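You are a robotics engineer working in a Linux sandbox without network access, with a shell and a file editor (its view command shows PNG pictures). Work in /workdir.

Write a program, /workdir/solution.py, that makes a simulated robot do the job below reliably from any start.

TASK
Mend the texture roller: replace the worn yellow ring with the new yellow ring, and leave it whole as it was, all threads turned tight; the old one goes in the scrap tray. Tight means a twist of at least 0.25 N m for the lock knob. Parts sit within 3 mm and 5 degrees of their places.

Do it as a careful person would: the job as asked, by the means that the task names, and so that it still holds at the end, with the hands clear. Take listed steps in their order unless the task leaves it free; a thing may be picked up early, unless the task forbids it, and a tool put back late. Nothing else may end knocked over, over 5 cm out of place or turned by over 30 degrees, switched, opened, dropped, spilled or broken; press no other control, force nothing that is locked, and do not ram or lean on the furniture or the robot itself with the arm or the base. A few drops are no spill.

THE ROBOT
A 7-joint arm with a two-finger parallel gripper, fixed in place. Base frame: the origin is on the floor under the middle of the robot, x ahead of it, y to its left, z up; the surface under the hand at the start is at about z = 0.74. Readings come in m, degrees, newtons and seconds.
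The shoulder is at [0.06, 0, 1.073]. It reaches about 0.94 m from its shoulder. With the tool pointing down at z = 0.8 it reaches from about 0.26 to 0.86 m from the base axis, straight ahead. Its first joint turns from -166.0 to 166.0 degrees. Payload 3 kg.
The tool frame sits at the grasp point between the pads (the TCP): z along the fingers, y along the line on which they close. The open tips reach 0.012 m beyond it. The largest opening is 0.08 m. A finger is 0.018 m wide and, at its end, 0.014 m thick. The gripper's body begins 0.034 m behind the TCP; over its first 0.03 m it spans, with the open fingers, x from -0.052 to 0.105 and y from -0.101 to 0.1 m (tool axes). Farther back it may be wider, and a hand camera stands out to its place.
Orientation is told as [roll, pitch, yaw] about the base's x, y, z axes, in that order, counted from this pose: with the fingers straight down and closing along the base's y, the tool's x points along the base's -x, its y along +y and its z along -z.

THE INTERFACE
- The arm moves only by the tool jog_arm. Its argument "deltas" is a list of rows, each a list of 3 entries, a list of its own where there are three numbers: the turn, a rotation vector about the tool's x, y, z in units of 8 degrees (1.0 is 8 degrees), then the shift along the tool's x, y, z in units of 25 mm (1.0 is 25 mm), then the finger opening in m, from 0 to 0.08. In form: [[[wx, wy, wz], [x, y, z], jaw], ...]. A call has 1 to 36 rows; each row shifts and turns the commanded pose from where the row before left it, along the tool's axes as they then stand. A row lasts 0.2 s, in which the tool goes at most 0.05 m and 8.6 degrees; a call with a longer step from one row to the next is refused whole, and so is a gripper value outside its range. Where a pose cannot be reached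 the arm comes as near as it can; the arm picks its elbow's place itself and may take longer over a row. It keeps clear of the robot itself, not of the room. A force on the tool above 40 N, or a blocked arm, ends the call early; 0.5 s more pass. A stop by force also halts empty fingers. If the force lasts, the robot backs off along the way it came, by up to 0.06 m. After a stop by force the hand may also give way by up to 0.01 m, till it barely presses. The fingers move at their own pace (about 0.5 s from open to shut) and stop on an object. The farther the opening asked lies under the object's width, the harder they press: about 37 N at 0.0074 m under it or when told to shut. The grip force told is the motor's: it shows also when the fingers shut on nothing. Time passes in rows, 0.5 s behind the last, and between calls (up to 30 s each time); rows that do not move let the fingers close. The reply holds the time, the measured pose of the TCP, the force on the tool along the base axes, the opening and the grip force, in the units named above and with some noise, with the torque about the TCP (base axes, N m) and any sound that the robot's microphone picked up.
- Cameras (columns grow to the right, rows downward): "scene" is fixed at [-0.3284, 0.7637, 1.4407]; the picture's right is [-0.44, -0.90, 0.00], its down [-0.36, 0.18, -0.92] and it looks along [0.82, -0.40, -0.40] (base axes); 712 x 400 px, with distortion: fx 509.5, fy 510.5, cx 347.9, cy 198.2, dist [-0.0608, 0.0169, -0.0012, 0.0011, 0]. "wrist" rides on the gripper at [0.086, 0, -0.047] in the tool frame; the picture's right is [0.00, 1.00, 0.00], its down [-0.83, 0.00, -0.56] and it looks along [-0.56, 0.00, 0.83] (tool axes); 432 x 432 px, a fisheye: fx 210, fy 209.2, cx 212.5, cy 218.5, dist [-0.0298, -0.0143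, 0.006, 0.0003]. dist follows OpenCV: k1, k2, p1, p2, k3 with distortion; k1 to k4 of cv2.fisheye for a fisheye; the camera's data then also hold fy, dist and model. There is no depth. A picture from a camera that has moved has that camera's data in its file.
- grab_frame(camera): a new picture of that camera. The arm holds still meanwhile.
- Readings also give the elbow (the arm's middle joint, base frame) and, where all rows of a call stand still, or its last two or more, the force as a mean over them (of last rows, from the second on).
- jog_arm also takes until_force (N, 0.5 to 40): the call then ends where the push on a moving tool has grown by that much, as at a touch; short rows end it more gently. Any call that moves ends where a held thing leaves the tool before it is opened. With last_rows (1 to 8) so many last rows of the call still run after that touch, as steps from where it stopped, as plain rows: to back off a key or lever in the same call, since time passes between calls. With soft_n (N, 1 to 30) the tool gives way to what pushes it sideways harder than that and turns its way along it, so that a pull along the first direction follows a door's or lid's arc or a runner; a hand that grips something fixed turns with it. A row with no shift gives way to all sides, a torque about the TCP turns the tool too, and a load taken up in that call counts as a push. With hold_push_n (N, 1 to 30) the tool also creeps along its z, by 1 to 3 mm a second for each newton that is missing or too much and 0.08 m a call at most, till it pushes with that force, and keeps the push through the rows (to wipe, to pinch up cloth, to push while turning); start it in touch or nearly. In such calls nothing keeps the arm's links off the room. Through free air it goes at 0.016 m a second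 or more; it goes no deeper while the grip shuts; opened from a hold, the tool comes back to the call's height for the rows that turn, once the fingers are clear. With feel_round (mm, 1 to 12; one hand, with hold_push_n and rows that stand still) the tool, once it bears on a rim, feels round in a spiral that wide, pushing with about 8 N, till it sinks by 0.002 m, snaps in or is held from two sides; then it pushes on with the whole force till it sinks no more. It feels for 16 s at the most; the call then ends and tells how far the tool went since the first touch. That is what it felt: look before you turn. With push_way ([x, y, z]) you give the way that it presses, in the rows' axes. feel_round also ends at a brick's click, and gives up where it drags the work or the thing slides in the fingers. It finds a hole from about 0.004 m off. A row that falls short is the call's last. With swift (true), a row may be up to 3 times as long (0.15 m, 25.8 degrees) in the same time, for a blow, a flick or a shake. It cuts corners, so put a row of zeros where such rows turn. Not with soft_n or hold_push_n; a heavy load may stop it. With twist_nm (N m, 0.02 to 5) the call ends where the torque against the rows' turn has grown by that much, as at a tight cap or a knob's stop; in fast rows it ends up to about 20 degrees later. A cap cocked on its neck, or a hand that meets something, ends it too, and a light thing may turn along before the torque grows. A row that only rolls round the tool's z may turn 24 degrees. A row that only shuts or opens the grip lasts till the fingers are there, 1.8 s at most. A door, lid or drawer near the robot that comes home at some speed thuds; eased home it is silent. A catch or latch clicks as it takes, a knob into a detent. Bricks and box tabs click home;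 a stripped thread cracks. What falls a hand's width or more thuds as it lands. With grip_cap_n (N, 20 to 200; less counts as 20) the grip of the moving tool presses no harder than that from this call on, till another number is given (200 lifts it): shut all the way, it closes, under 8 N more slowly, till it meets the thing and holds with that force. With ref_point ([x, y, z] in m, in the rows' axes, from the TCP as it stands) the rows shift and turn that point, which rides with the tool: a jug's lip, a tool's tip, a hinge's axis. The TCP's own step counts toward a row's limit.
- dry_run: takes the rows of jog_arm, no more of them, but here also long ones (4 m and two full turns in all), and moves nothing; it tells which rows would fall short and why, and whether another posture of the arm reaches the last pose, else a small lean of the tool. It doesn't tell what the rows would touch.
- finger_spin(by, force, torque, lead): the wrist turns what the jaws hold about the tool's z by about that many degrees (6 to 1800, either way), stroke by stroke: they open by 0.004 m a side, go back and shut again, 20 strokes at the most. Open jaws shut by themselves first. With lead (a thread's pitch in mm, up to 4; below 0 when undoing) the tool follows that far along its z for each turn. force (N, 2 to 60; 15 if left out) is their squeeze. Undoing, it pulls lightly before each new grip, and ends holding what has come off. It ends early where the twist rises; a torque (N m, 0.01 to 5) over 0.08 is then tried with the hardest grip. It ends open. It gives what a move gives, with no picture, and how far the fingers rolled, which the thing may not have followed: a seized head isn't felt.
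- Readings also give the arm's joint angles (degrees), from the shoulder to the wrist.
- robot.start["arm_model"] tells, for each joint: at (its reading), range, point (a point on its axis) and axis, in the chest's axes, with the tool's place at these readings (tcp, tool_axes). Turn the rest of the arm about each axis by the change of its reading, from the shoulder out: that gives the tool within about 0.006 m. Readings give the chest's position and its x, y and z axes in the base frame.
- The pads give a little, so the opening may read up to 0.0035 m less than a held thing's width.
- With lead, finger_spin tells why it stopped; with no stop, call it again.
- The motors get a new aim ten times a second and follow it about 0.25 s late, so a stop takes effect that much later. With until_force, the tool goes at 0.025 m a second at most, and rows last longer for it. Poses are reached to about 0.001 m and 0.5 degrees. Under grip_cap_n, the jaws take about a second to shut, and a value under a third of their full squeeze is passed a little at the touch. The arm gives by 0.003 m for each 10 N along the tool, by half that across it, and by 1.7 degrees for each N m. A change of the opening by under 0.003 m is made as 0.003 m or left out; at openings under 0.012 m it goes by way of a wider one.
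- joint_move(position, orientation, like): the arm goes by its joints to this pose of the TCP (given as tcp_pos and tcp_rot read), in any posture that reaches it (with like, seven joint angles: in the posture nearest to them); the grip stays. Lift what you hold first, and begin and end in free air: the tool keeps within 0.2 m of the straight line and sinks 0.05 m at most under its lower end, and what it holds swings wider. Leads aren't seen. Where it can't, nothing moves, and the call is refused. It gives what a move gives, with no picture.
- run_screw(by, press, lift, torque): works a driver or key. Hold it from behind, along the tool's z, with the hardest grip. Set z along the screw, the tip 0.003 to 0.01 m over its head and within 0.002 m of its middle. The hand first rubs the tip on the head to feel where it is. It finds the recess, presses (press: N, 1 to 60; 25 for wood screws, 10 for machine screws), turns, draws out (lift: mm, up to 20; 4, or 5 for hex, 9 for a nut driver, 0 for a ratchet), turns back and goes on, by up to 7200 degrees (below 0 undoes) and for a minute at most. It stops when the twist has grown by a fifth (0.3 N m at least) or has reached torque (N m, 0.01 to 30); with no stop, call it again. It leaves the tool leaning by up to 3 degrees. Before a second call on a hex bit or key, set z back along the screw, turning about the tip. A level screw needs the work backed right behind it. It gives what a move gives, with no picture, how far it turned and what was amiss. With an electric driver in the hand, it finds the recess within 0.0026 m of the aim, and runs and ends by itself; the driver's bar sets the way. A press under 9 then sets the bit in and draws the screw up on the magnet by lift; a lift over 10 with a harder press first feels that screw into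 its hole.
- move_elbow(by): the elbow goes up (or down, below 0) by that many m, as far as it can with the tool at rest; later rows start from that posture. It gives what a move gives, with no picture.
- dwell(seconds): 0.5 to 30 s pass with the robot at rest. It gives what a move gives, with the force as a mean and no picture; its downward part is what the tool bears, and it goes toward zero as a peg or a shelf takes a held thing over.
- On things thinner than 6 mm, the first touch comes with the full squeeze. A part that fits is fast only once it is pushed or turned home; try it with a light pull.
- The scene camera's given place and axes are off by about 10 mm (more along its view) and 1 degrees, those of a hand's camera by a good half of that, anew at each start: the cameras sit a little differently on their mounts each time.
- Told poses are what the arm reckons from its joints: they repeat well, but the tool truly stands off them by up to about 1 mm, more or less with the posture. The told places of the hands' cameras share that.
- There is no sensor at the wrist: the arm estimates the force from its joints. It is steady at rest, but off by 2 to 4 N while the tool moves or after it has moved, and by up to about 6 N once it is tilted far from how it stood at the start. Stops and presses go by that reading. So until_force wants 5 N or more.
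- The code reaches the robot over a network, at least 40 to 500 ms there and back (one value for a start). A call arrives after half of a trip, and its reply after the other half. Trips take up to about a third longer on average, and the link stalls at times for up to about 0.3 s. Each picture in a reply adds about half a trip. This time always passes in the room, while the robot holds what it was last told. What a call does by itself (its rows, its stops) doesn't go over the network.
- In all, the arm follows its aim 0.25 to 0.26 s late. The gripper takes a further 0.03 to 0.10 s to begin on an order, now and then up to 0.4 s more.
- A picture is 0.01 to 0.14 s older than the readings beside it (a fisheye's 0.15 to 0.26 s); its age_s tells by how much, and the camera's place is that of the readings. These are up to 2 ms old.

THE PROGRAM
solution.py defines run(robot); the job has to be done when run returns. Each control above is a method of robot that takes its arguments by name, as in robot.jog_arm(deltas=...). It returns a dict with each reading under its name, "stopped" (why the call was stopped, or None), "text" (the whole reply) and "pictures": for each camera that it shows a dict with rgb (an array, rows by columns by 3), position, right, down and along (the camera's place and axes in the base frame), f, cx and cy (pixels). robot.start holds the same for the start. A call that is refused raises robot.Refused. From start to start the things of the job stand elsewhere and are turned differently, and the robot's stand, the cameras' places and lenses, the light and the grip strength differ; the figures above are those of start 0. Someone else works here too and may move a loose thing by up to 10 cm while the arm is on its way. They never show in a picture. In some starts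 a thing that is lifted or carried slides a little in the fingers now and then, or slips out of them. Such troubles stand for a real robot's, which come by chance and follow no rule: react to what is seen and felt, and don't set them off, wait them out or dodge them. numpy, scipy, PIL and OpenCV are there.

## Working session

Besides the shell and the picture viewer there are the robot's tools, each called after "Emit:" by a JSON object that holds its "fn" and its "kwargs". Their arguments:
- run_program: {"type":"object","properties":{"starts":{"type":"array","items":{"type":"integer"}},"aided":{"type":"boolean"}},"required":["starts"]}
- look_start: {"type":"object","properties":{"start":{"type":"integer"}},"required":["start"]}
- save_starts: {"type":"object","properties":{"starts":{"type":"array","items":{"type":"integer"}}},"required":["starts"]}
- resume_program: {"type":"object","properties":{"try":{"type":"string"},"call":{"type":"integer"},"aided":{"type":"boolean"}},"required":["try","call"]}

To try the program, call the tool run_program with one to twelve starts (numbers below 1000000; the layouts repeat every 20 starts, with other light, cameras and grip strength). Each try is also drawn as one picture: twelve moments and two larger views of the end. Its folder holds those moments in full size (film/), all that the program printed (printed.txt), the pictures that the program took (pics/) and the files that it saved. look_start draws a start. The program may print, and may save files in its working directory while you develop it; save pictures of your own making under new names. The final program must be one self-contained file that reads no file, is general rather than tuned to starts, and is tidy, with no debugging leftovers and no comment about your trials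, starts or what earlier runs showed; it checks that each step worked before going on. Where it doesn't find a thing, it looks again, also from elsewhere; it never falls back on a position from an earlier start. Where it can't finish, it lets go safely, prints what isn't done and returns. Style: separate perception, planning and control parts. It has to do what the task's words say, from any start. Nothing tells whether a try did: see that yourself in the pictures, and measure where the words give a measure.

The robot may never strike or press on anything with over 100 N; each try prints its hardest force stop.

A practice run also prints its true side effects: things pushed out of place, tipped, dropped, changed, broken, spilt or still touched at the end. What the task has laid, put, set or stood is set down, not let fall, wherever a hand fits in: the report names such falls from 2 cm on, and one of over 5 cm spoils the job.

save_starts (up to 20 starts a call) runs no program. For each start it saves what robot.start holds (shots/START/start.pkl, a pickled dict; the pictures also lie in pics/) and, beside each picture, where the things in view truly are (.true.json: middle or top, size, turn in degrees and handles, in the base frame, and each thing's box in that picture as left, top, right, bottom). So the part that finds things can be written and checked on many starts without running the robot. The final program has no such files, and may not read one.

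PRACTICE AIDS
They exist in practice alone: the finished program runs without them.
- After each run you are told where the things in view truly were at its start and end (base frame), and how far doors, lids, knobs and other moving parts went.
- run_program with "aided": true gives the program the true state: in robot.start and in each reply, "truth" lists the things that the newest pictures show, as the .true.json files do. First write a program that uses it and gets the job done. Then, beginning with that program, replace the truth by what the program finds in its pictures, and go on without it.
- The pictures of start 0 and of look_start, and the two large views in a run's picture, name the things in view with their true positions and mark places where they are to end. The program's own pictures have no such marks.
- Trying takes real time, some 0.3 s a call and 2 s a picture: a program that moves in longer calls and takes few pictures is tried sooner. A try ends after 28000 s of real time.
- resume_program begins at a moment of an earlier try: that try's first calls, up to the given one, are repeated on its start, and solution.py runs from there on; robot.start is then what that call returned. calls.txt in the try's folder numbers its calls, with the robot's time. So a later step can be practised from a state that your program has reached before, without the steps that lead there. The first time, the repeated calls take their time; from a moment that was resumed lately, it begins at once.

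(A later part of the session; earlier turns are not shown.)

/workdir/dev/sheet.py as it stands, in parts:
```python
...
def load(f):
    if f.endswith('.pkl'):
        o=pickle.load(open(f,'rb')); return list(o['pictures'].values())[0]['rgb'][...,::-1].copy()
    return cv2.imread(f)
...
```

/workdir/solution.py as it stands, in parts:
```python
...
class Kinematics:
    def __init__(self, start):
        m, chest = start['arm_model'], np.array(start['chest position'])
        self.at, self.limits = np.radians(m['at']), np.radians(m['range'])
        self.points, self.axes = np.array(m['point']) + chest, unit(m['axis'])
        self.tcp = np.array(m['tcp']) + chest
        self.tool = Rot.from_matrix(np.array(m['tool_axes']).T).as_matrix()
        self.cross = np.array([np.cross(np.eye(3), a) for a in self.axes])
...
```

View /workdir/view/z.png

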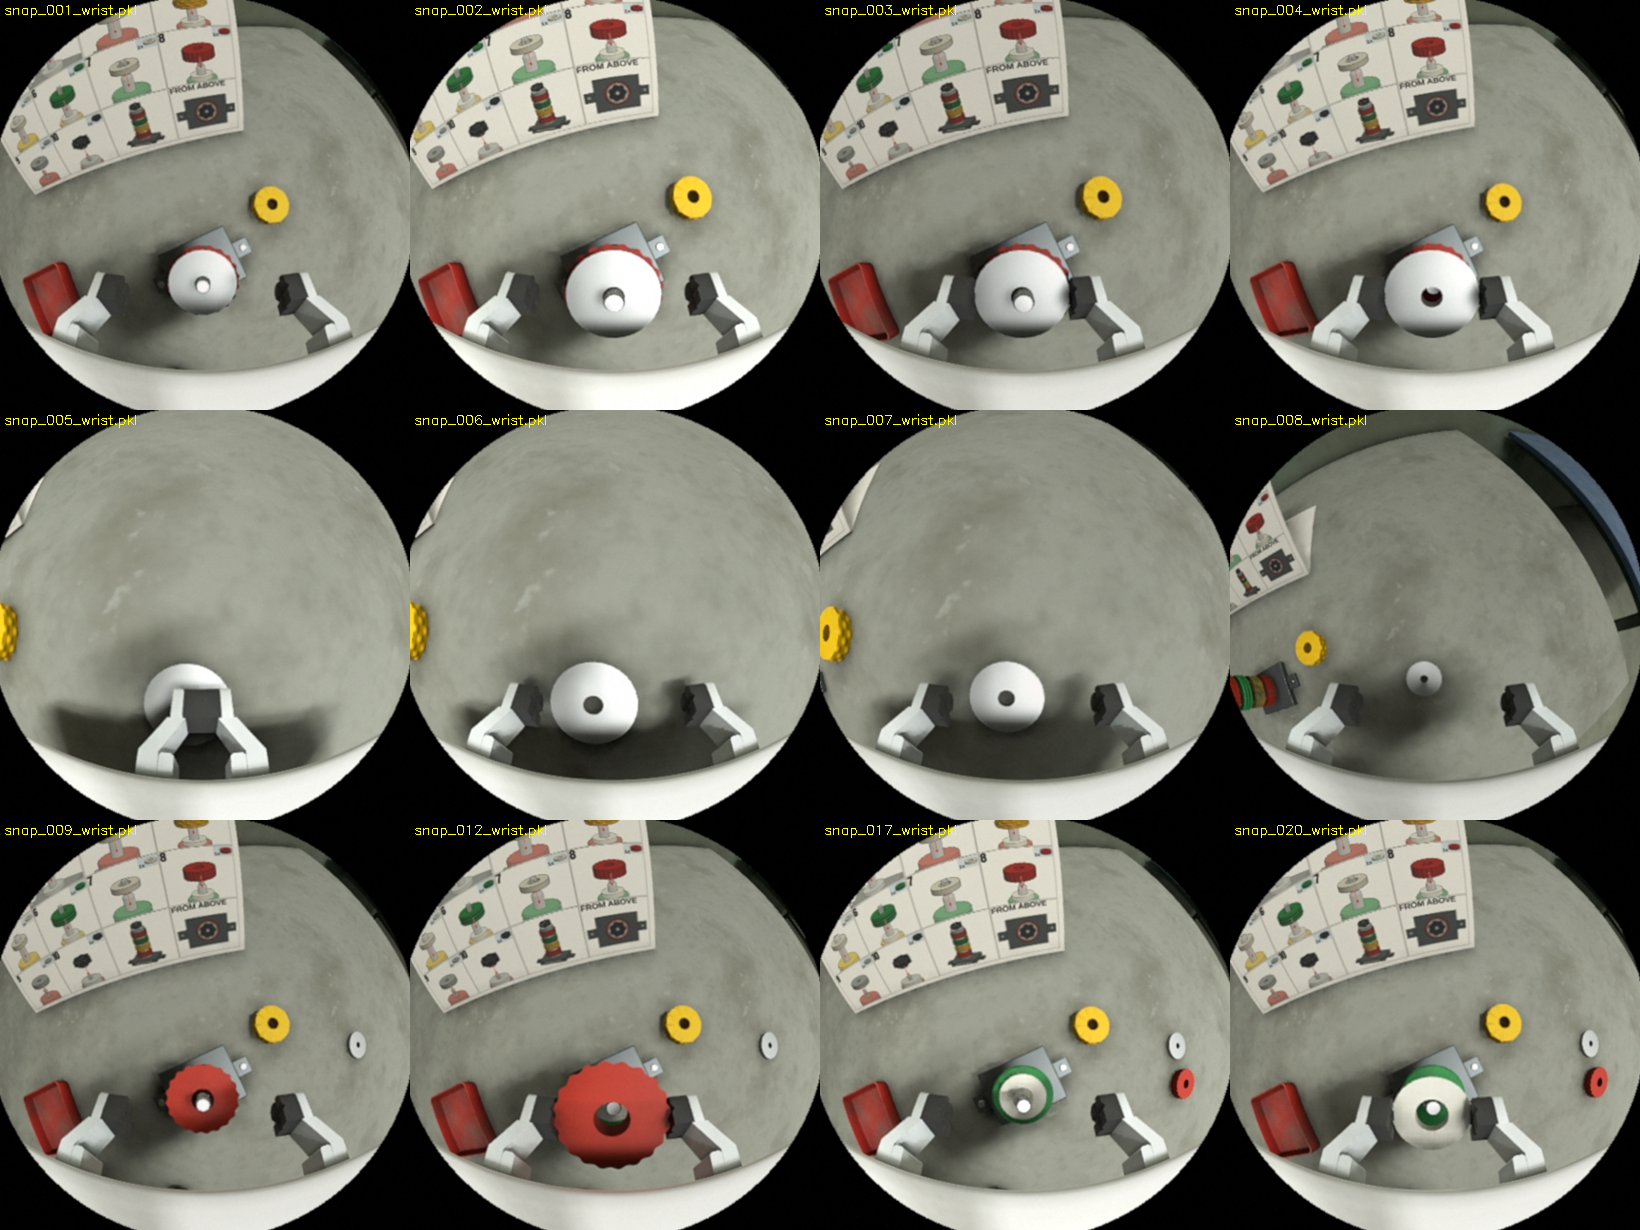

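```bash
mkdir -p /workdir/src && cd /workdir && cat > src/a_head.py <<'E'
"""Mend the texture roller: swap its worn yellow ring for the new one.

The knob is spun off, the parts over the worn ring are laid on the table, the worn ring goes
into the scrap tray, and the roller is built up again round the new ring and turned tight.

The file has three parts: perception (what the pictures show), planning (which postures and
ways are free) and control (the moves, each with its check). Units: m, degrees, N.
"""
from dataclasses import dataclass, field

import cv2
import numpy as np
from scipy.optimize import least_squares
from scipy.spatial.transform import Rotation

# ======================================================================================
# The things of the job
# ======================================================================================

TABLE = 0.74                    # height of the table top
UP = np.array([0.0, 0.0, 1.0])


@dataclass(frozen=True)
class Kind:
    """A sort of part: a disc with a bore."""
    colour: str
    radius: float
    height: float
    bore: float


RED = Kind('red', 0.0275, 0.020, 0.0085)
GREEN = Kind('green', 0.0275, 0.020, 0.0085)
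YELLOW = Kind('yellow', 0.0275, 0.020, 0.0085)
SPACER = Kind('pale', 0.020, 0.009, 0.0085)
FLANGE = Kind('pale', 0.024, 0.010, 0.0055)
KNOB = Kind('black', 0.020, 0.020, 0.005)

# The roller from the bottom up, as its card shows it; heights count from the table.
BUILD = (('lower red ring', RED), ('lowest spacer', SPACER), ('worn yellow ring', YELLOW),
         ('middle spacer', SPACER), ('green ring', GREEN), ('top spacer', SPACER),
         ('upper red ring', RED), ('end flange', FLANGE), ('lock knob', KNOB))
SEATS = 0.026 + np.cumsum([0] + [kind.height for _, kind in BUILD])
PLATE_RADIUS, PLATE_HEIGHT = 0.072, 0.016
SHAFT_RADIUS, SHAFT_TOP = 0.008, 0.132
STUD_RADIUS, STUD_TOP = 0.005, 0.155
PITCH_MM = 1.5
TRAY_HALF, TRAY_HEIGHT, TRAY_FLOOR = 0.06, 0.034, 0.004


class Trouble(Exception):
    """A step did not work."""


# ======================================================================================
# Geometry
# ======================================================================================

def unit(v):
    v = np.asarray(v, float)
    return v / np.maximum(np.linalg.norm(v, axis=-1, keepdims=True), 1e-12)


def wrap(angle):
    return (np.asarray(angle) + 180) % 360 - 180


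def level(heading):
    """The level unit vector that points toward a heading."""
    a = np.radians(heading)
    return np.stack([np.cos(a), np.sin(a), np.zeros_like(a)], -1)


def heading_of(v):
    return np.degrees(np.arctan2(v[..., 1], v[..., 0]))


def at_height(point, z):
    return np.array([point[0], point[1], z])


def apart(a, b):
    """Distance as seen from above."""
    return np.linalg.norm(np.asarray(a)[..., :2] - np.asarray(b)[..., :2], axis=-1)


def hand_axes(heading, lean):
    """Tool axes with the fingers down and leant toward a heading, the camera on top."""
    ahead, lean = level(heading), np.radians(lean)[..., None]
    x = np.cos(lean) * ahead + np.sin(lean) * UP
    z = np.sin(lean) * ahead - np.cos(lean) * UP
    return np.stack([x, np.cross(z, x), z], -1)


def axes_from_reading(rpy):
    return Rotation.from_euler('xyz', rpy, degrees=True).as_matrix() * [-1, 1, -1]


def reading_from_axes(axes):
    return Rotation.from_matrix(axes * [-1, 1, -1]).as_euler('xyz', degrees=True)


def turn_between(a, b):
    """Rotation vector (radians, base axes) that takes axes a to axes b."""
    return Rotation.from_matrix(b @ np.swapaxes(a, -1, -2)).as_rotvec()


def straight_way(start, end, step, turn):
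    """Poses along the straight way between two poses, without the first."""
    (p, axes), (p_end, axes_end) = start, end
    spin = turn_between(axes, axes_end)
    count = int(max(np.linalg.norm(p_end - p) / step, np.degrees(np.linalg.norm(spin)) / turn)) + 1
    return [(p + s * (p_end - p), Rotation.from_rotvec(s * spin).as_matrix() @ axes)
            for s in np.arange(1, count + 1) / count]

E
cat > src/b_view.py <<'E'

# ======================================================================================
# Perception
# ======================================================================================

class View:
    """A picture with its camera; for the hand camera also the tool's pose and the opening."""

    def __init__(self, picture, on_tool=None, opening=None):
        self.rgb = np.ascontiguousarray(picture['rgb']).astype(np.float32)
        self.told = (np.array(picture['position'], float), Rotation.from_matrix(
            np.stack([picture[k] for k in ('right', 'down', 'along')], 1)).as_matrix())
        self.focal = np.array([picture['f'], picture.get('fy', picture['f'])])
        self.middle = np.array([picture['cx'], picture['cy']])
        self.dist = np.r_[picture.get('dist', []), np.zeros(5)][:5]
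        self.fisheye = picture.get('model') == 'fisheye'
        self.origin, self.axes = self.told
        self.clear = np.ones(self.rgb.shape[:2], np.float32)
        if on_tool is not None:
            axes = self.axes @ on_tool[1].T
            self.tool = (self.origin - axes @ on_tool[0], axes)
        self.opening = opening

    def correct(self, mount):
        """Apply the error of the camera's mount: a shift and a turn in its own axes."""
        origin, axes = self.told
        self.origin = origin + axes @ mount[:3]
        self.axes = axes @ Rotation.from_rotvec(mount[3:]).as_matrix()

    def mask_hand(self):
        """Mark the pixels that show the hand itself or lie outside the lens's circle."""
        clear = np.zeros(self.rgb.shape[:2], np.uint8)
        cv2.circle(clear, tuple(int(c) for c in self.middle), int(1.02 * self.focal[0]), 1, -1)
        p, axes = self.tool
        blocks = [[(x, side * (self.opening / 2 + y), z) for x in (-0.011, 0.011) for y, z in outline]
                  for side in (-1, 1)
                  for outline in (((0, 0.013), (0.016, 0.013), (0.018, -0.008), (0, -0.008)),
                                  ((0, -0.008), (0.018, -0.008), (0.029, -0.034), (0, -0.034)))]
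        blocks += [[(x, y + dy, z) for x, z in ((0.02, -0.033), (-0.02, -0.033), (0.03, -0.09))
                    for dy in (0, 0.021)] for y in np.arange(-0.105, 0.1, 0.021)]
        for block in blocks:
            corners = self.project(p + np.array(block) @ axes.T)
            cv2.fillConvexPoly(clear, cv2.convexHull(np.int32(np.round(corners))), 0)
        self.clear = cv2.erode(clear, np.ones((5, 5), np.uint8)).astype(np.float32)

    def project(self, points):
        x, y, z = np.moveaxis((points - self.origin) @ self.axes, -1, 0)
        k = self.dist
        if self.fisheye:
            r = np.maximum(np.hypot(x, y), 1e-9)
            scale = self._bent(np.minimum(np.arctan2(r, z), 1.6)) / r
            u, v = x * scale, y * scale
        else:
            a, b = (np.clip(c / np.maximum(z, 1e-6), -2, 2) for c in (x, y))
            r2 = a * a + b * b
            scale = 1 + r2 * (k[0] + r2 * (k[1] + r2 * k[4]))
            u = a * scale + 2 * k[2] * a * b + k[3] * (r2 + 2 * a * a)
            v = b * scale + k[2] * (r2 + 2 * b * b) + 2 * k[3] * a * b
        return np.stack([u, v], -1) * self.focal + self.middle

    def _bent(self, angle):
        k, a2 = self.dist, angle * angle
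        return angle * (1 + a2 * (k[0] + a2 * (k[1] + a2 * (k[2] + a2 * k[3]))))

    def rays(self, pixels):
        """Unit directions, in base axes, in which pixels of the hand camera look."""
        flat = (pixels - self.middle) / self.focal
        bent = np.linalg.norm(flat, axis=-1, keepdims=True)
        angle = bent.copy()
        for _ in range(8):
            angle += bent - self._bent(angle)
        return np.concatenate([unit(flat) * np.sin(angle), np.cos(angle)], -1) @ self.axes.T

    def sample(self, points):
        """Colours at a 2-D array of places in the room, and whether each place is in sight."""
        where = self.project(points).astype(np.float32)
        return (cv2.remap(self.rgb, where, None, cv2.INTER_CUBIC),
                cv2.remap(self.clear, where, None, cv2.INTER_LINEAR) > 0.99)


def level_grid(centre, half, step):
    """A square of level places round a centre: rows run along y, columns along x."""
    ticks = np.arange(-round(half / step), round(half / step) + 1) * step
    x, y = np.meshgrid(ticks, ticks)
    return np.stack([x, y, np.zeros_like(x)], -1) + centre


def likeness(rgb, colour):
    """How strongly colours show a hue, from 0 to 1, whatever their brightness."""
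    r, g, b = np.moveaxis(rgb, -1, 0)
    lead = {'red': r - 1.35 * np.maximum(g, b),
            'green': g - 1.15 * np.maximum(r, 0.9 * b),
            'yellow': np.minimum(r, 1.25 * g) - 1.3 * b - 2 * np.maximum(g - r, 0)
                      - 2 * np.maximum(r - 1.5 * g, 0)}[colour]
    return np.clip(3.5 * lead / (rgb.max(-1) + 12), 0, 1)


def roller_match(view, places):
    """How well the roller's coloured rings would fit the picture at each place on the table."""
    toward = unit((view.origin - places) * [1, 1, 0])
    across = np.cross(toward, UP)
    shares = []
    for (_, kind), seat in zip(BUILD, SEATS):
        if kind.colour in ('red', 'green', 'yellow'):
            share = 0
            for side, rise in ((-0.6, 0.5), (0.6, 0.5), (0, 0.25), (0, 0.75)):
                rgb, seen = view.sample(places + (seat + rise * kind.height) * UP + kind.radius * (
                    side * across + np.sqrt(1 - side * side) * toward))
                share = share + likeness(rgb, kind.colour) * seen / 4
            shares.append(share)
    return np.prod(np.array(shares) + 0.02, 0) ** (1 / len(shares))


def find_roller(view, centre, half, step):
    """The roller's foot within a square of the table, or None."""
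    places = level_grid(at_height(centre, TABLE), half, step)
    match = cv2.GaussianBlur(roller_match(view, places).astype(np.float32), (0, 0), 0.004 / step)
    best = np.unravel_index(np.argmax(match), match.shape)
    return (places[best], match[best]) if match[best] > 0.0 else None

E
cat > dev/load.py <<'E'
import glob, json, pickle, sys, numpy as np, cv2
np.set_printoptions(precision=4,suppress=True,linewidth=200)
SRC=''.join(open(f).read() for f in sorted(glob.glob('/workdir/src/*.py')))
exec(compile(SRC,'src','exec'))
def layout(i):
    t={}
    for cam in('scene','wrist'):
        for x in json.load(open(f'/workdir/shots/{i}/pics/000_{cam}.true.json'))['things']: t.setdefault(x['name'],x)
    return t
def start(i): return pickle.load(open(f'/workdir/shots/{i}/start.pkl','rb'))
E
cat > dev/t1.py <<'E'
exec(open('/workdir/dev/load.py').read())
import time
for i in range(20):
    s=start(i); t=layout(i); c=np.array(t['lock knob']['centre']); out=[]
    for cam in ('scene','wrist'):
        v=View(s['pictures'][cam]); t0=time.time()
        P=level_grid(np.array([0,0,TABLE]),1.0,0.005); m=cv2.GaussianBlur(roller_match(v,P).astype(np.float32),(0,0),0.8)
        b=np.unravel_index(m.argmax(),m.shape); other=m[apart(P,c)>0.2].max()
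        out.append('%s err %3.0f mm score %.2f other %.2f'%(cam,1e3*apart(P[b],c),m[b],other))
    w=s['pictures']['wrist']
    print(i,*out,'t %.1f'%(time.time()-t0),s['tcp_pos'],s['tcp_rot'][2],s['chest position'][2],w['rgb'].shape[:2],w['f'],w['cx'],w['cy'])
E
python3 dev/t1.py
```

```text
0 scene err  49 mm score 1.02 other 0.14 wrist err   6 mm score 0.99 other 0.12 t 0.7 [0.36, 0.1308, 1.0889] 0.0 1.0731 (432, 432) 210.0 212.5 218.5
1 scene err  65 mm score 1.02 other 0.14 wrist err   5 mm score 0.99 other 0.06 t 0.6 [0.3231, 0.3617, 1.1039] 0.0 1.073 (432, 432) 210.0 212.5 218.5
2 scene err   3 mm score 1.02 other 0.11 wrist err   8 mm score 0.97 other 0.15 t 0.6 [-0.0483, 0.4322, 1.1708] -0.1 1.073 (432, 432) 210.0 212.5 218.5
3 scene err  33 mm score 1.02 other 0.09 wrist err   6 mm score 0.96 other 0.10 t 0.8 [0.3522, 0.3336, 1.0828] 0.1 1.0731 (432, 432) 210.0 212.5 218.5
4 scene err  14 mm score 1.01 other 0.15 wrist err   6 mm score 0.93 other 0.16 t 0.8 [0.1031, -0.3824, 1.1731] 0.0 1.073 (432, 432) 210.0 212.5 218.5
5 scene err  15 mm score 1.00 other 0.08 wrist err  25 mm score 0.98 other 0.10 t 0.8 [0.3551, 0.2046, 1.1431] 0.1 1.073 (432, 432) 210.0 212.5 218.5
6 scene err  20 mm score 1.01 other 0.10 wrist err  11 mm score 0.69 other 0.16 t 0.6 [0.5275, -0.0866, 1.0802] -0.1 1.0731 (432, 432) 210.0 212.5 218.5
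7 scene err  63 mm score 1.02 other 0.09 wrist err  11 mm score 0.99 other 0.16 t 0.6 [0.4067, -0.0341, 1.1446] -0.1 1.0729 (432, 432) 210.0 212.5 218.5
8 scene err 100 mm score 1.01 other 0.17 wrist err   6 mm score 0.94 other 0.13 t 1.1 [0.4408, -0.0365, 1.1358] 0.0 1.0729 (432, 432) 210.0 212.5 218.5
9 scene err  27 mm score 0.98 other 0.08 wrist err   2 mm score 0.98 other 0.14 t 0.9 [0.5027, 0.0261, 1.1713] -0.2 1.073 (432, 432) 210.0 212.5 218.5
10 scene err  96 mm score 1.02 other 0.09 wrist err   7 mm score 0.97 other 0.16 t 0.8 [0.2601, 0.4027, 1.1463] 0.1 1.0728 (432, 432) 210.0 212.5 218.5
11 scene err  30 mm score 1.01 other 0.11 wrist err   7 mm score 0.70 other 0.14 t 0.6 [-0.151, 0.4541, 1.1698] 0.0 1.0731 (432, 432) 210.0 212.5 218.5
12 scene err  48 mm score 1.01 other 0.08 wrist err   6 mm score 0.90 other 0.16 t 0.9 [0.3096, -0.3139, 1.1364] 0.0 1.073 (432, 432) 210.0 212.5 218.5
13 scene err  10 mm score 1.01 other 0.08 wrist err  14 mm score 0.67 other 0.15 t 0.8 [-0.1136, 0.4498, 1.0859] 0.1 1.073 (432, 432) 210.0 212.5 218.5
14 scene err  69 mm score 1.02 other 0.12 wrist err   7 mm score 0.66 other 0.16 t 0.7 [0.2307, 0.51, 1.1842] 0.1 1.0728 (432, 432) 210.0 212.5 218.5
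15 scene err  69 mm score 1.02 other 0.07 wrist err   3 mm score 0.96 other 0.14 t 0.7 [0.2501, -0.4326, 1.1619] 0.0 1.0729 (432, 432) 210.0 212.5 218.5
16 scene err  33 mm score 1.01 other 0.10 wrist err   9 mm score 0.98 other 0.15 t 0.9 [0.2805, 0.4214, 1.1362] 0.0 1.073 (432, 432) 210.0 212.5 218.5
17 scene err  81 mm score 1.00 other 0.13 wrist err   5 mm score 0.98 other 0.16 t 0.7 [0.1142, 0.4302, 1.1176] 0.0 1.073 (432, 432) 210.0 212.5 218.5
18 scene err  50 mm score 1.02 other 0.15 wrist err   0 mm score 0.96 other 0.14 t 0.7 [0.439, -0.0293, 1.0978] 0.0 1.073 (432, 432) 210.0 212.5 218.5
19 scene err  19 mm score 1.01 other 0.13 wrist err   6 mm score 0.95 other 0.15 t 0.7 [0.5239, -0.023, 1.1863] 0.1 1.073 (432, 432) 210.0 212.5 218.5src:211: RuntimeWarning: divide by zero encountered in divide
```

```bash
cd /workdir && python3 - <<'E'
s=open('src/b_view.py').read()
s=s.replace("return np.clip(3.5 * lead / (rgb.max(-1) + 12), 0, 1)","return np.clip(3.5 * lead / (np.abs(rgb).max(-1) + 12), 0, 1)")
s=s.replace("return (places[best], match[best]) if match[best] > 0.0 else None","return places[best] if match[best] > 0.4 else None")
open('src/b_view.py','w').write(s)
E
cat > src/e_plan.py <<'E'

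# ======================================================================================
# Planning
# ======================================================================================

def chain(a, b, radius, count):
    """Balls (x, y, z, radius) in a row."""
    return np.c_[np.linspace(a, b, count), np.full(count, radius)]


def prism(outline, half_y, step):
    """Surface points (x, y, z, 0) of an x-z outline that is drawn out along y."""
    outline = np.array(outline, float)
    rim = np.vstack([np.linspace(a, b, int(np.linalg.norm(b - a) / step) + 1, endpoint=False)
                     for a, b in zip(outline, np.roll(outline, -1, 0))])
    inner = (rim + rim.mean(0))[::2] / 2
    slices = np.linspace(-half_y, half_y, 2 * int(half_y / step) + 3)
    return np.array([(x, y, z, 0) for y in slices for x, z in rim]
                    + [(x, y, z, 0) for y in (-half_y, half_y) for x, z in inner])


# The arm's outline: the hand in tool axes, the wrist and forearm from the wrist's centre.
HAND = np.vstack([
    prism([(-.018, -.035), (.018, -.035), (.031, -.085), (.029, -.104), (-.029, -.104),
           (-.031, -.085)], .102, .017),
    prism([(-.052, -.042), (-.029, -.042), (-.029, -.085), (-.052, -.085)], .022, .022),
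    prism([(.108, -.065), (.083, -.084), (.071, -.064), (.095, -.044)], .016, .017),
    chain((.03, 0, -.09), (.08, 0, -.072), .007, 5),
    chain((0, 0, -.125), (0, 0, -.16), .046, 2),
    chain((-.013, -.068, -.122), (.013, -.068, -.122), .024, 2),
    chain((0, .05, -.113), (0, .092, -.113), .018, 3)])
WRIST = np.vstack([chain((.088, 0, .03), (.088, 0, -.055), .048, 4),
                   chain((0, -.01, 0), (.044, -.01, 0), .05, 2)])
FOREARM = np.vstack([chain((0, .03, 0), (0, .08, 0), .056, 3),
                     chain((0, .09, -.05), (0, .075, -.15), .037, 4),
                     chain((0, .045, -.18), (0, 0, -.23), .058, 2),
                     chain((0, 0, -.28), (0, 0, -.34), .065, 2)])
FINGER_BALLS = 6


class Kinematics:
    """The arm's model. Joint angles are in radians, one posture to a row."""

    def __init__(self, start):
        model, chest = start['arm_model'], np.array(start['chest position'])
        self.at, self.limits = np.radians(model['at']), np.radians(model['range'])
        self.points, self.axes = np.array(model['point']) + chest, unit(model['axis'])
        self.tcp = np.array(model['tcp']) + chest
        self.tool = Rotation.from_matrix(np.array(model['tool_axes']).T).as_matrix()
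        self.shoulder = self.points[0]
        self.crosses = [np.cross(np.eye(3), axis) for axis in self.axes]

    def forward(self, q):
        """The tool's place and axes, and a point on and the direction of each joint's axis."""
        turn, shift = np.tile(np.eye(3), (len(q), 1, 1)), np.zeros((len(q), 3))
        points, axes = np.empty((2, len(q), 7, 3))
        for i, cross in enumerate(self.crosses):
            points[:, i], axes[:, i] = turn @ self.points[i] + shift, turn @ self.axes[i]
            a = (q[:, i] - self.at[i])[:, None, None]
            turn = turn @ (np.eye(3) + np.sin(a) * cross + (1 - np.cos(a)) * (cross @ cross))
            shift = points[:, i] - turn @ self.points[i]
        return turn @ self.tcp + shift, turn @ self.tool, points, axes

    def solve(self, q, p, axes, rounds=50):
        """Postures near q with the tool at the given poses, and which of them get there."""
        q, p = np.array(q), np.broadcast_to(p, (len(q), 3))
        axes, todo = np.broadcast_to(axes, (len(q), 3, 3)), np.arange(len(q))
        for _ in range(rounds):
            at, has, points, directions = self.forward(q[todo])
            error = np.c_[p[todo] - at, turn_between(has, axes[todo])]
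            off = np.linalg.norm(error, axis=1) > 1e-4
            slopes = np.concatenate([np.cross(directions, at[:, None] - points), directions], 2)[off]
            todo = todo[off]
            if not len(todo):
                break
            damped = np.swapaxes(slopes, 1, 2) @ slopes + 1e-5 * np.eye(6)
            step = (slopes @ np.linalg.solve(damped, error[off, :, None]))[..., 0]
            step /= np.maximum(1, np.abs(step).max(1, keepdims=True) / 0.3)
            q[todo] = np.clip(q[todo] + step, *self.limits.T)
        return q, ~np.isin(np.arange(len(q)), todo)

    def follow(self, q, p, axes):
        """The postures that the arm takes from q on a straight way to a pose, or None."""
        at, has = self.forward(q[None])[:2]
        postures = [q[None]]
        for pose in straight_way((at[0], has[0]), (p, axes), 0.015, 4):
            posture, reached = self.solve(postures[-1], *pose, rounds=8)
            if not reached[0]:
                return None
            postures.append(posture)
        return np.vstack(postures)

    def seeds(self, p, axes, swing):
        """Rough postures for poses, with the elbow swung aside by an angle."""
        bearing = heading_of(p - self.shoulder)
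        roll = (bearing - heading_of(axes[..., 1]) + 135) % 360 - 225 - 0 * swing
        q = np.tile([0.0, 35, swing, 85, 0, 50, 0], (len(p), 1))
        q[:, 0], q[:, 6] = bearing - 0.7 * swing, (roll - 225 + 225) % 360 - 225
        return np.clip(np.radians(q), *self.limits.T)

    def body(self, q, opening):
        """Centres and radii of the balls that outline the fingers, hand and forearm."""
        p, tool, points, axes = self.forward(q)
        sixth = axes[:, 5]
        wrist = np.stack([np.cross(axes[:, 6], sixth), sixth, axes[:, 6]], 2)
        forearm = np.stack([np.cross(sixth, axes[:, 4]), sixth, axes[:, 4]], 2)
        fingers = np.vstack([chain((0, side * (opening / 2 + .008), .004),
                                   (0, side * (opening / 2 + .016), -.028), .01, FINGER_BALLS // 2)
                             for side in (-1, 1)])
        links = ((p, tool, fingers), (p, tool, HAND), (points[:, 5], wrist, WRIST),
                 (points[:, 5], forearm, FOREARM))
        return (np.concatenate([origin[:, None] + balls[:, :3] @ np.swapaxes(frame, 1, 2)
                                for origin, frame, balls in links], 1),
                np.concatenate([balls[:, 3] for _, _, balls in links]))


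@dataclass
class Post:
    """An upright round obstacle that stands on the table."""
    centre: np.ndarray
    radius: float
    top: float

    def distance(self, points):
        return np.hypot(np.maximum(apart(points, self.centre) - self.radius, 0),
                        np.maximum(points[..., 2] - self.top, 0))


@dataclass
class Block:
    """A box-shaped obstacle."""
    centre: np.ndarray
    axes: np.ndarray
    half: np.ndarray

    def distance(self, points):
        outside = np.abs((points - self.centre) @ self.axes) - self.half
        return np.linalg.norm(np.maximum(outside, 0), axis=-1)


@dataclass
class Reach:
    """A planned pose of the tool, with the posture there and at the hover height over it."""
    p: np.ndarray
    heading: float
    lean: float
    joints: np.ndarray
    hover_joints: np.ndarray
    cost: float

    @property
    def axes(self):
        return hand_axes(self.heading, self.lean)


HOVER = TABLE + 0.2             # a held part clears the whole roller at this height of the TCP
BERTH, LEAST_GAP = 0.035, 0.002


class Planner:
    """Chooses postures and ways that keep within the joints' ranges and clear of obstacles."""

    def __init__(self, kinematics):
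        self.arm = kinematics
        self.random = np.random.default_rng(0)

    def strain(self, q, obstacles, opening):
        """What postures cost for being near limits and obstacles; over 100 is not allowed."""
        room = np.degrees(np.minimum(q - self.arm.limits[:, 0], self.arm.limits[:, 1] - q))
        room[:, 3] = np.minimum(room[:, 3], np.degrees(q[:, 3]) - 29)   # the stretched elbow
        cost = (np.clip(1 - room / 18, 0, None) ** 2).sum(1) + 100 * (room.min(1) < 2.5)
        centres, radii = self.arm.body(q, opening)
        cost += 100 * ((centres[..., 2] - radii)[:, FINGER_BALLS:].min(1) < TABLE + LEAST_GAP)
        for obstacle in obstacles:
            gap = (obstacle.distance(centres) - radii).min(1)
            cost += 2 * np.clip(1 - gap / BERTH, 0, None) ** 2 + 100 * (gap < LEAST_GAP)
        return cost

    def reach(self, joints, choices, place, wish, obstacles, opening, spread=None):
        """The best reachable choice, or None.

        A choice is a row that begins with heading and lean; place(choices) gives the TCP for
        each and wish(choices) a cost. With spread, good choices are also varied by that much.
        """
        choices = np.array(choices, float)
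        p, axes = place(choices), hand_axes(choices[:, 0], choices[:, 1])
        seeds = np.vstack([np.tile(joints, (len(p), 1))]
                          + [self.arm.seeds(p, axes, swing) for swing in (-45, 0, 45)])
        bounds = choices.min(0), choices.max(0)
        bounds[0][0], bounds[1][0] = -np.inf, np.inf
        choices, kept = np.tile(choices, (4, 1)), None
        for _ in range(1 if spread is None else 7):
            q, reached = self.arm.solve(seeds, place(choices), hand_axes(choices[:, 0], choices[:, 1]))
            q, choices = q[reached], choices[reached]
            if len(q):
                cost = (self.strain(q, obstacles, opening) + wish(choices)
                        + 0.15 * np.linalg.norm(q - joints, axis=1))
                rows = np.c_[cost, q, choices]
                kept = rows if kept is None else np.vstack([kept, rows])
                kept = kept[np.argsort(kept[:, 0])[:40]]
            if kept is None:
                return None
            if spread is not None:
                parents = np.repeat(kept, 8, 0)
                seeds = parents[:, 1:8] + self.random.normal(0, 0.25, (len(parents), 7))
                choices = np.clip(parents[:, 8:] + self.random.normal(0, spread, parents[:, 8:].shape),
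                                  *bounds)
        for row in kept[kept[:, 0] < 100]:
            p, q = place(row[None, 8:])[0], row[1:8]
            way = self.arm.follow(q, at_height(p, max(p[2], HOVER)), hand_axes(row[8], row[9]))
            if self.is_free(way, obstacles, opening):
                return Reach(p, row[8], row[9], q, way[-1], row[0])
        return None

    def is_free(self, way, obstacles, opening):
        return way is not None and self.strain(way, obstacles, opening).max() < 100

    def straight_is_good(self, joints, goal, obstacles, opening):
        """Whether going straight to the hover pose over a goal, and down, is free and easy."""
        across = self.arm.follow(joints, at_height(goal.p, max(goal.p[2], HOVER)), goal.axes)
        down = None if across is None else self.arm.follow(across[-1], goal.p, goal.axes)
        if down is None or not self.is_free(np.vstack([across, down])[1:], obstacles, opening):
            return False
        got, planned = self.strain(np.array([down[-1], goal.joints]), obstacles, opening)
        return got < planned + 0.15

    def swing(self, joints, goal, obstacles, opening):
        """Two postures, raised over the present one and a goal, between which the joints
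        can turn freely; or None."""
        ends = np.array([joints, goal.hover_joints])
        places, axes = self.arm.forward(ends)[:2]
        inward = unit((self.arm.shoulder - places) * [1, 1, 0])
        for rise in (0, 0.04, 0.08, 0.14, 0.22):
            for draw in (0, 0.7):
                ways = [self.arm.follow(*each) for each in
                        zip(ends, places + rise * (UP + draw * inward), axes)]
                if all(self.is_free(way if way is None else way[1:], obstacles, opening) for way in ways):
                    between = np.linspace(ways[0][-1], ways[1][-1], 40)
                    centres, radii = self.arm.body(between, opening)
                    lowest = (centres[..., 2] - radii).min(1)
                    gaps = np.min([(o.distance(centres) - radii).min(1) for o in obstacles]
                                  + [lowest - TABLE - 0.05], 0)
                    if gaps.min() > 0.04:
                        return ways[0][-1], ways[1][-1]
        return None

E
python3 - <<'E'
s=open('/workdir/src/e_plan.py').read()
a=s.index("        roll = (bearing"); b=s.index("        return np.clip(np.radians(q), *self.limits.T)")
s=s[:a]+"""        q = np.tile([0.0, 35, swing, 85, 0, 50, 0], (len(p), 1))
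        q[:, 0] = bearing - 0.7 * swing
        q[:, 6] = wrap(bearing - heading_of(axes[..., 1]) + 135) - 45
"""+s[b:]
open('/workdir/src/e_plan.py','w').write(s)
E
cat > src/g_arm.py <<'E'

# ======================================================================================
# Control
# ======================================================================================

class Dropped(Trouble):
    """The held part has left the fingers."""


class Arm:
    """The robot's controls in terms of poses in the base frame."""

    def __init__(self, robot):
        self.robot, self.reading = robot, robot.start
        self.kinematics = Kinematics(robot.start)
        self.aim = self.p, self.axes    # the pose that the motors are told to hold
        self.jaw = min(self.width, 0.08)
        self.held_width = None
        origin, axes = View(robot.start['pictures']['wrist']).told
        self.camera_on_tool = self.axes.T @ (origin - self.p), self.axes.T @ axes

    @property
    def p(self):
        return np.array(self.reading['tcp_pos'], float)

    @property
    def axes(self):
        return axes_from_reading(self.reading['tcp_rot'])

    @property
    def joints(self):
        return np.radians(self.reading['joint angles'])

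    @property
    def width(self):
        return self.reading['width']

    def call(self, control, **arguments):
        """Use a control; return why it stopped early, if it did."""
        try:
            self.reading = getattr(self.robot, control)(**arguments)
        except self.robot.Refused as refusal:
            raise Trouble(f'{control} was refused: {refusal}') from None
        stopped = self.reading['stopped']
        if stopped or np.linalg.norm(self.p - self.aim[0]) > 0.004:
            self.aim = self.p, self.axes
        if self.held_width is not None and (self.width < self.held_width - 0.008
                                            or 'left the tool' in (stopped or '')):
            self.held_width = None
            raise Dropped('the part has left the fingers')
        return stopped

    def jog(self, p, axes=None, step=0.03, **options):
        """Go straight to a pose; return why the move stopped early, if it did."""
        way = straight_way(self.aim, (p, self.aim[1] if axes is None else axes), step, 7)
        for first in range(0, len(way), 36):
            rows = []
            for pose in way[first:first + 36]:
                before, frame = self.aim
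                rows.append([(np.degrees(turn_between(frame, pose[1])) @ frame / 8).tolist(),
                             ((pose[0] - before) @ frame / 0.025).tolist(), self.jaw])
                self.aim = pose
            stopped = self.call('jog_arm', deltas=rows, **options)
            if stopped:
                return stopped
        return None

    def go(self, p, axes=None, step=0.03):
        """Go straight to a pose through free air."""
        if self.jog(p, axes, step) or np.linalg.norm(self.p - p) > 0.005:
            raise Trouble('the hand did not get to its place')

    def feel(self, p, step, force=6):
        """Go toward a place until the hand touches something; return whether it did."""
        return self.jog(p, step=step, until_force=force) is not None

    def settle(self, p, axes, within=0.0003):
        """Nudge the hand until it reads as being at a pose close by."""
        for _ in range(3):
            shift, turn = p - self.p, turn_between(self.axes, axes)
            if np.linalg.norm(shift) < within and np.degrees(np.linalg.norm(turn)) < 0.4:
                return
            self.jog(self.aim[0] + shift, Rotation.from_rotvec(turn).as_matrix() @ self.aim[1])

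    def swing_to(self, joints):
        """Go by the joints to a posture."""
        p, axes = (each[0] for each in self.kinematics.forward(joints[None])[:2])
        self.aim = p, axes
        stopped = self.call('joint_move', position=p.tolist(), like=np.degrees(joints).tolist(),
                            orientation=reading_from_axes(axes).tolist())
        if stopped or np.linalg.norm(self.p - p) > 0.005:
            raise Trouble('the arm did not get to its posture')

    def set_jaw(self, opening, **options):
        self.jaw, self.held_width = opening, None
        self.call('jog_arm', deltas=[[[0, 0, 0], [0, 0, 0], opening]], **options)

    def picture(self, camera='wrist'):
        return self.view_of(self.robot.grab_frame(camera=camera), camera)

    def view_of(self, reply, camera):
        if camera != 'wrist':
            return View(reply['pictures'][camera])
        view = View(reply['pictures'][camera], self.camera_on_tool, self.width)
        view.mask_hand()
        return view

E
cat > dev/drv_survey.py <<'E'
import pickle
def run(robot):
    arm=Arm(robot); pl=Planner(arm.kinematics)
    views=[arm.view_of(robot.start,'wrist')]
    c=find_roller(views[0],np.zeros(3),1.0,0.005)
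    b=heading_of(c-arm.kinematics.shoulder)
    obst=[Post(c,0.04,TABLE+0.17)]
    def travel(goal):
        hov=at_height(goal.p,max(goal.p[2],HOVER))
        if pl.straight_is_good(arm.joints,goal,obst,0.08):
            arm.go(hov,goal.axes); how='jog'
        else:
            a,z=pl.swing(arm.joints,goal,obst,0.08)
            p,ax=arm.kinematics.forward(a[None])[:2]
            arm.go(p[0],ax[0]); arm.swing_to(z); arm.go(hov,goal.axes); how='swing'
        print(how,arm.reading['t'],'cost %.2f'%goal.cost,np.degrees(goal.joints).round(),np.degrees(arm.joints).round(),(1e3*(arm.p-hov)).round(1),np.degrees(turn_between(arm.axes,goal.axes)).round(2))
    for dh,lean,back,z in ((-180,0,0.12,0.36),(-270,0,0,0.23),(-180,0,0,0.23),(-90,0,0,0.23),(0,0,0,0.23),(-20,46,0,0.21),(-10,35,0.05,0.36)):
        p=at_height(c,TABLE+z)-back*level(b)
        goal=pl.reach(arm.joints,[[b+dh+e,lean] for e in (0,-15,15)],lambda ch:np.tile(p,(len(ch),1)),lambda ch:0.01*abs(ch[:,0]-b-dh),obst,0.08)
        travel(goal); views.append(arm.picture())
    pickle.dump([v.__dict__ for v in views],open('views.pkl','wb'))
E
cat > dev/build.sh <<'E'
#!/bin/bash
# build solution.py from the sections, with optional practice drivers appended
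cd /workdir; cat src/*.py "$@" > solution.py; python3 -m py_compile solution.py && rm -rf __pycache__; wc -l solution.py
E
chmod +x dev/build.sh; dev/build.sh dev/drv_survey.py
cat > dev/t2.py <<'E'
exec(open('/workdir/dev/load.py').read())
import time
for i in (0,4,9):
    s=start(i); k=Kinematics(s); pl=Planner(k); c=np.array(layout(i)['lock knob']['centre']); b=heading_of(c-k.shoulder); q=np.radians(s['joint angles']); obst=[Post(c,0.04,TABLE+0.17)]
    for dh,lean,back,z in ((-180,0,0.12,0.36),(-270,0,0,0.23),(-180,0,0,0.23),(-90,0,0,0.23),(0,0,0,0.23),(-20,46,0,0.21),(-10,35,0.05,0.36)):
        p=at_height(c,TABLE+z)-back*level(b); t0=time.time()
        goal=pl.reach(q,[[b+dh+e,lean] for e in (0,-15,15)],lambda ch:np.tile(p,(len(ch),1)),lambda ch:0.01*abs(ch[:,0]-b-dh),obst,0.08)
        st=pl.straight_is_good(q,goal,obst,0.08)
        print(i,st,st or pl.swing(q,goal,obst,0.08) is not None,'%.2f'%goal.cost,np.degrees(goal.joints).round(),np.degrees(k.seeds(p[None],goal.axes[None],0))[0,6].round(),'%.2f s'%(time.time()-t0)); q=goal.hover_joints
E
python3 dev/t2.py
```

```text
610 solution.py
0 True True 0.28 [ 51.  17. -39.  96.  11.  71.  -7.] 0.0 0.04 s
0 True True 0.25 [ 43.  52. -43.  67.  34.  73.  75.] 90.0 0.04 s
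0 True True 0.23 [ 36.  48. -30.  68.  23.  71. -10.] 0.0 0.03 s
0 True True 0.23 [ 27.  45. -16.  68.  12.  69. -95.] -90.0 0.03 s
0 True True 0.23 [  18.   44.   -1.   68.    1.   68. -181.] -180.0 0.03 s
0 True True 0.34 [  51.   41.  -37.  107.    5.   -3. -152.] -160.0 0.03 s
0 True True 0.11 [  55.   16.  -40.  111.    7.   22. -173.] -170.0 0.02 s
4 True True 0.22 [-86. -15.  20. 129.   6.  64.  -4.] 0.0 0.03 s
4 True True 0.28 [-64.  14.  -0. 115.   0.  50.  90.] 90.0 0.07 s
4 True True 0.23 [-73.  15.  10. 115.  -3.  50.   2.] 0.0 0.04 s
4 True True 0.23 [-82.  15.  20. 115.  -7.  51. -86.] -90.0 0.04 s
4 True True 0.23 [ -93.   17.   30.  115.  -11.   51. -173.] -180.0 0.04 s
4 True True 0.50 [  -0.   30.  -65.  141.  -13.  -17. -133.] -160.0 0.05 s
4 True True 0.20 [ -15.  -20.  -49.  139.  -48.   26. -134.] -170.0 0.04 s
9 True True 0.09 [ 19.  -2.  21. 116.   1.  65.  -1.] 0.0 0.04 s
9 True True 0.27 [40. 26.  0. 98.  0. 56. 90.] 90.0 0.04 s
9 True True 0.23 [28. 26. 14. 98. -7. 57.  4.] 0.0 0.03 s
9 True True 0.23 [ 16.  29.  28.  98. -15.  58. -81.] -90.0 0.03 s
9 True True 0.23 [   5.   33.   42.   97.  -25.   60. -165.] -180.0 0.03 s
9 True True 0.44 [ 33.  22.   4. 115. -98.  13. -72.] -160.0 0.03 s
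9 True True 0.31 [  45.   -2.   -5.  129.  -18.   19. -156.] -170.0 0.02 s
```

```bash
cd /workdir && sed -i "s/^        print(how,/        print(file=LOG,flush=True,*(how,/; s/goal.axes)).round(2))$/goal.axes)).round(2)))/; s/^import pickle$/import pickle\nLOG=open('log.txt','w')/" dev/drv_survey.py && dev/build.sh dev/drv_survey.py
```

```text
611 solution.py
```

Emit:
{"fn": "run_program", "kwargs": {"starts": [0,5,10,13], "aided": true}}

```text
start 0: the program ran to its end; ended at 22 s after 14 calls; force stops 0; side effects: none; picture: runs/006_start0/film.png
truly, at the start (base frame, m): red ring middle [0.781, 0.216, 0.776], turned -45.0 degrees; new yellow ring middle [0.865, 0.35, 0.75], turned 142.0 degrees; white spacer middle [0.781, 0.216, 0.819], turned -45.0 degrees; green ring middle [0.781, 0.216, 0.834], turned -45.0 degrees; white spacer middle [0.781, 0.216, 0.848], turned -45.0 degrees; red ring middle [0.781, 0.216, 0.863], turned -45.0 degrees; end flange middle [0.781, 0.216, 0.878], turned -45.0 degrees; lock knob middle [0.781, 0.216, 0.893], turned -45.0 degrees; worn yellow ring middle [0.781, 0.216, 0.805], turned -45.0 degrees; scrap tray top [0.612, 0.428, 0.744], turned -45.0 degrees
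truly, at the end (base frame, m): red ring middle [0.781, 0.216, 0.776], turned -45.0 degrees; new yellow ring middle [0.865, 0.35, 0.75], turned 142.0 degrees; white spacer middle [0.781, 0.216, 0.819], turned -45.0 degrees; green ring middle [0.781, 0.216, 0.834], turned -45.0 degrees; white spacer middle [0.781, 0.216, 0.848], turned -45.0 degrees; red ring middle [0.781, 0.216, 0.863], turned -45.0 degrees; end flange middle [0.781, 0.216, 0.878], turned -45.0 degrees; lock knob middle [0.781, 0.216, 0.893], turned -45.0 degrees; worn yellow ring middle [0.781, 0.216, 0.805], turned -45.0 degrees; scrap tray top [0.612, 0.428, 0.744], turned -45.0 degrees; scrap tray middle [0.612, 0.428, 0.757], turned -45.0 degrees

start 5: the program ran to its end; ended at 26 s after 14 calls; force stops 0; side effects: none; picture: runs/006_start5/film.png
truly, at the start (base frame, m): red ring middle [0.35, 0.655, 0.776], turned 0.0 degrees; white spacer middle [0.35, 0.655, 0.79], turned 0.0 degrees; new yellow ring middle [0.323, 0.771, 0.75], turned 64.0 degrees; white spacer middle [0.35, 0.655, 0.819], turned 0.0 degrees; green ring middle [0.35, 0.655, 0.834], turned 0.0 degrees; white spacer middle [0.35, 0.655, 0.848], turned 0.0 degrees; red ring middle [0.35, 0.655, 0.863], turned 0.0 degrees; end flange middle [0.35, 0.655, 0.878], turned 0.0 degrees; lock knob middle [0.35, 0.655, 0.893], turned 0.0 degrees; worn yellow ring middle [0.35, 0.655, 0.805], turned 0.0 degrees; scrap tray top [0.08, 0.685, 0.744], turned 0.0 degrees
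truly, at the end (base frame, m): red ring middle [0.35, 0.655, 0.776], turned 0.0 degrees; white spacer middle [0.35, 0.655, 0.79], turned 0.0 degrees; new yellow ring middle [0.323, 0.771, 0.75], turned 64.0 degrees; white spacer middle [0.35, 0.655, 0.819], turned 0.0 degrees; green ring middle [0.35, 0.655, 0.834], turned 0.0 degrees; white spacer middle [0.35, 0.655, 0.848], turned 0.0 degrees; red ring middle [0.35, 0.655, 0.863], turned 0.0 degrees; end flange middle [0.35, 0.655, 0.878], turned 0.0 degrees; lock knob middle [0.35, 0.655, 0.893], turned 0.0 degrees; worn yellow ring middle [0.35, 0.655, 0.805], turned 0.0 degrees; scrap tray top [0.08, 0.685, 0.744], turned 0.0 degrees; scrap tray middle [0.08, 0.685, 0.757], turned 0.0 degrees

start 10: the program ran to its end; ended at 22 s after 14 calls; force stops 0; side effects: none; picture: runs/006_start10/film.png
truly, at the start (base frame, m): red ring middle [0.3, 0.705, 0.776], turned 0.0 degrees; white spacer middle [0.3, 0.705, 0.79], turned 0.0 degrees; new yellow ring middle [0.365, 0.823, 0.75], turned 114.0 degrees; white spacer middle [0.3, 0.705, 0.819], turned 0.0 degrees; green ring middle [0.3, 0.705, 0.834], turned 0.0 degrees; white spacer middle [0.3, 0.705, 0.848], turned 0.0 degrees; red ring middle [0.3, 0.705, 0.863], turned 0.0 degrees; end flange middle [0.3, 0.705, 0.878], turned 0.0 degrees; lock knob middle [0.3, 0.705, 0.893], turned 0.0 degrees; worn yellow ring middle [0.3, 0.705, 0.805], turned 0.0 degrees; scrap tray top [0.03, 0.735, 0.744], turned 0.0 degrees
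truly, at the end (base frame, m): red ring middle [0.3, 0.705, 0.776], turned 0.0 degrees; white spacer middle [0.3, 0.705, 0.79], turned 0.0 degrees; new yellow ring middle [0.365, 0.823, 0.75], turned 114.0 degrees; white spacer middle [0.3, 0.705, 0.819], turned 0.0 degrees; green ring middle [0.3, 0.705, 0.834], turned 0.0 degrees; white spacer middle [0.3, 0.705, 0.848], turned 0.0 degrees; red ring middle [0.3, 0.705, 0.863], turned 0.0 degrees; end flange middle [0.3, 0.705, 0.878], turned 0.0 degrees; lock knob middle [0.3, 0.705, 0.893], turned 0.0 degrees; worn yellow ring middle [0.3, 0.705, 0.805], turned 0.0 degrees; scrap tray top [0.03, 0.735, 0.744], turned 0.0 degrees; scrap tray middle [0.03, 0.735, 0.757], turned 0.0 degrees

start 13: the program ran to its end; ended at 25 s after 14 calls; force stops 0; side effects: none; picture: runs/006_start13/film.png
truly, at the start (base frame, m): red ring middle [0.3, 0.655, 0.776], turned 0.0 degrees; white spacer middle [0.3, 0.655, 0.79], turned 0.0 degrees; white spacer middle [0.3, 0.655, 0.819], turned 0.0 degrees; green ring middle [0.3, 0.655, 0.834], turned 0.0 degrees; white spacer middle [0.3, 0.655, 0.848], turned 0.0 degrees; red ring middle [0.3, 0.655, 0.863], turned 0.0 degrees; end flange middle [0.3, 0.655, 0.878], turned 0.0 degrees; lock knob middle [0.3, 0.655, 0.893], turned 0.0 degrees; worn yellow ring middle [0.3, 0.655, 0.805], turned 0.0 degrees; scrap tray top [0.03, 0.685, 0.744], turned 0.0 degrees; scrap tray middle [0.03, 0.685, 0.757], turned 0.0 degrees
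truly, at the end (base frame, m): red ring middle [0.3, 0.655, 0.776], turned 0.0 degrees; white spacer middle [0.3, 0.655, 0.79], turned 0.0 degrees; new yellow ring middle [0.406, 0.733, 0.75], turned -126.0 degrees; white spacer middle [0.3, 0.655, 0.819], turned 0.0 degrees; green ring middle [0.3, 0.655, 0.834], turned 0.0 degrees; white spacer middle [0.3, 0.655, 0.848], turned 0.0 degrees; red ring middle [0.3, 0.655, 0.863], turned 0.0 degrees; end flange middle [0.3, 0.655, 0.878], turned 0.0 degrees; lock knob middle [0.3, 0.655, 0.893], turned 0.0 degrees; worn yellow ring middle [0.3, 0.655, 0.805], turned 0.0 degrees; scrap tray top [0.03, 0.685, 0.744], turned 0.0 degrees; scrap tray middle [0.03, 0.685, 0.757], turned 0.0 degrees
```

```bash
cd /workdir && cat runs/006_start10/log.txt && python3 - <<'E'
import cv2,glob,numpy as np
rows=[]
for s in (0,5,10,13):
    f=sorted(glob.glob(f'runs/006_start{s}/pics/*wrist.png'))[-7:]
    f=[f[i] for i in (0,1,2,4,5,6)]
    rows.append(np.hstack([cv2.resize(cv2.imread(x),None,fx=.72,fy=.72,interpolation=cv2.INTER_AREA) for x in f]))
cv2.imwrite('view/z.png',np.vstack(rows))
E
```

```text
jog 3.8 cost 0.21 [72. 13. -0. 97. -0. 70. -0.] [79. 13. -8. 97.  2. 70. -2.] [ 0.8 -0.1  0.8] [ 0.28 -0.09 -0.21]
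jog 7.2 cost 0.25 [ 83.  44. -17.  70.  13.  68.  84.] [ 84.  44. -18.  70.  14.  68.  84.] [0.4 0.  0.1] [ 0.09 -0.03  0.29]
jog 10.5 cost 0.23 [74. 42. -4. 71.  3. 67. -1.] [74. 42. -4. 70.  3. 67. -2.] [ 0.8 -0.1  0.5] [ 0.03  0.09 -0.21]
jog 13.9 cost 0.23 [ 64.  43.  11.  70.  -8.  67. -86.] [ 64.  43.  11.  70.  -8.  68. -86.] [0.7 0.3 0.2] [-0.03 -0.09  0.09]
jog 17.3 cost 0.23 [  55.   45.   25.   70.  -19.   69. -171.] [  55.   45.   25.   70.  -19.   69. -172.] [0.6 0.  0. ] [ 0.32  0.   -0.11]
jog 19.6 cost 0.39 [ 107.   40.  -37.  109.    5.   -3. -152.] [ 85.  34. -19. 102. -63.   4. -98.] [ 0.4  0.4 -0.3] [ 0.03 -0.29 -0.12]
jog 21.6 cost 0.23 [  77.   12.   -6.  112.  -12.   22. -160.] [  56.   12.   16.  112.  -22.   24. -153.] [-0.1 -0.  -0.1] [0.17 0.1  0.11]
```

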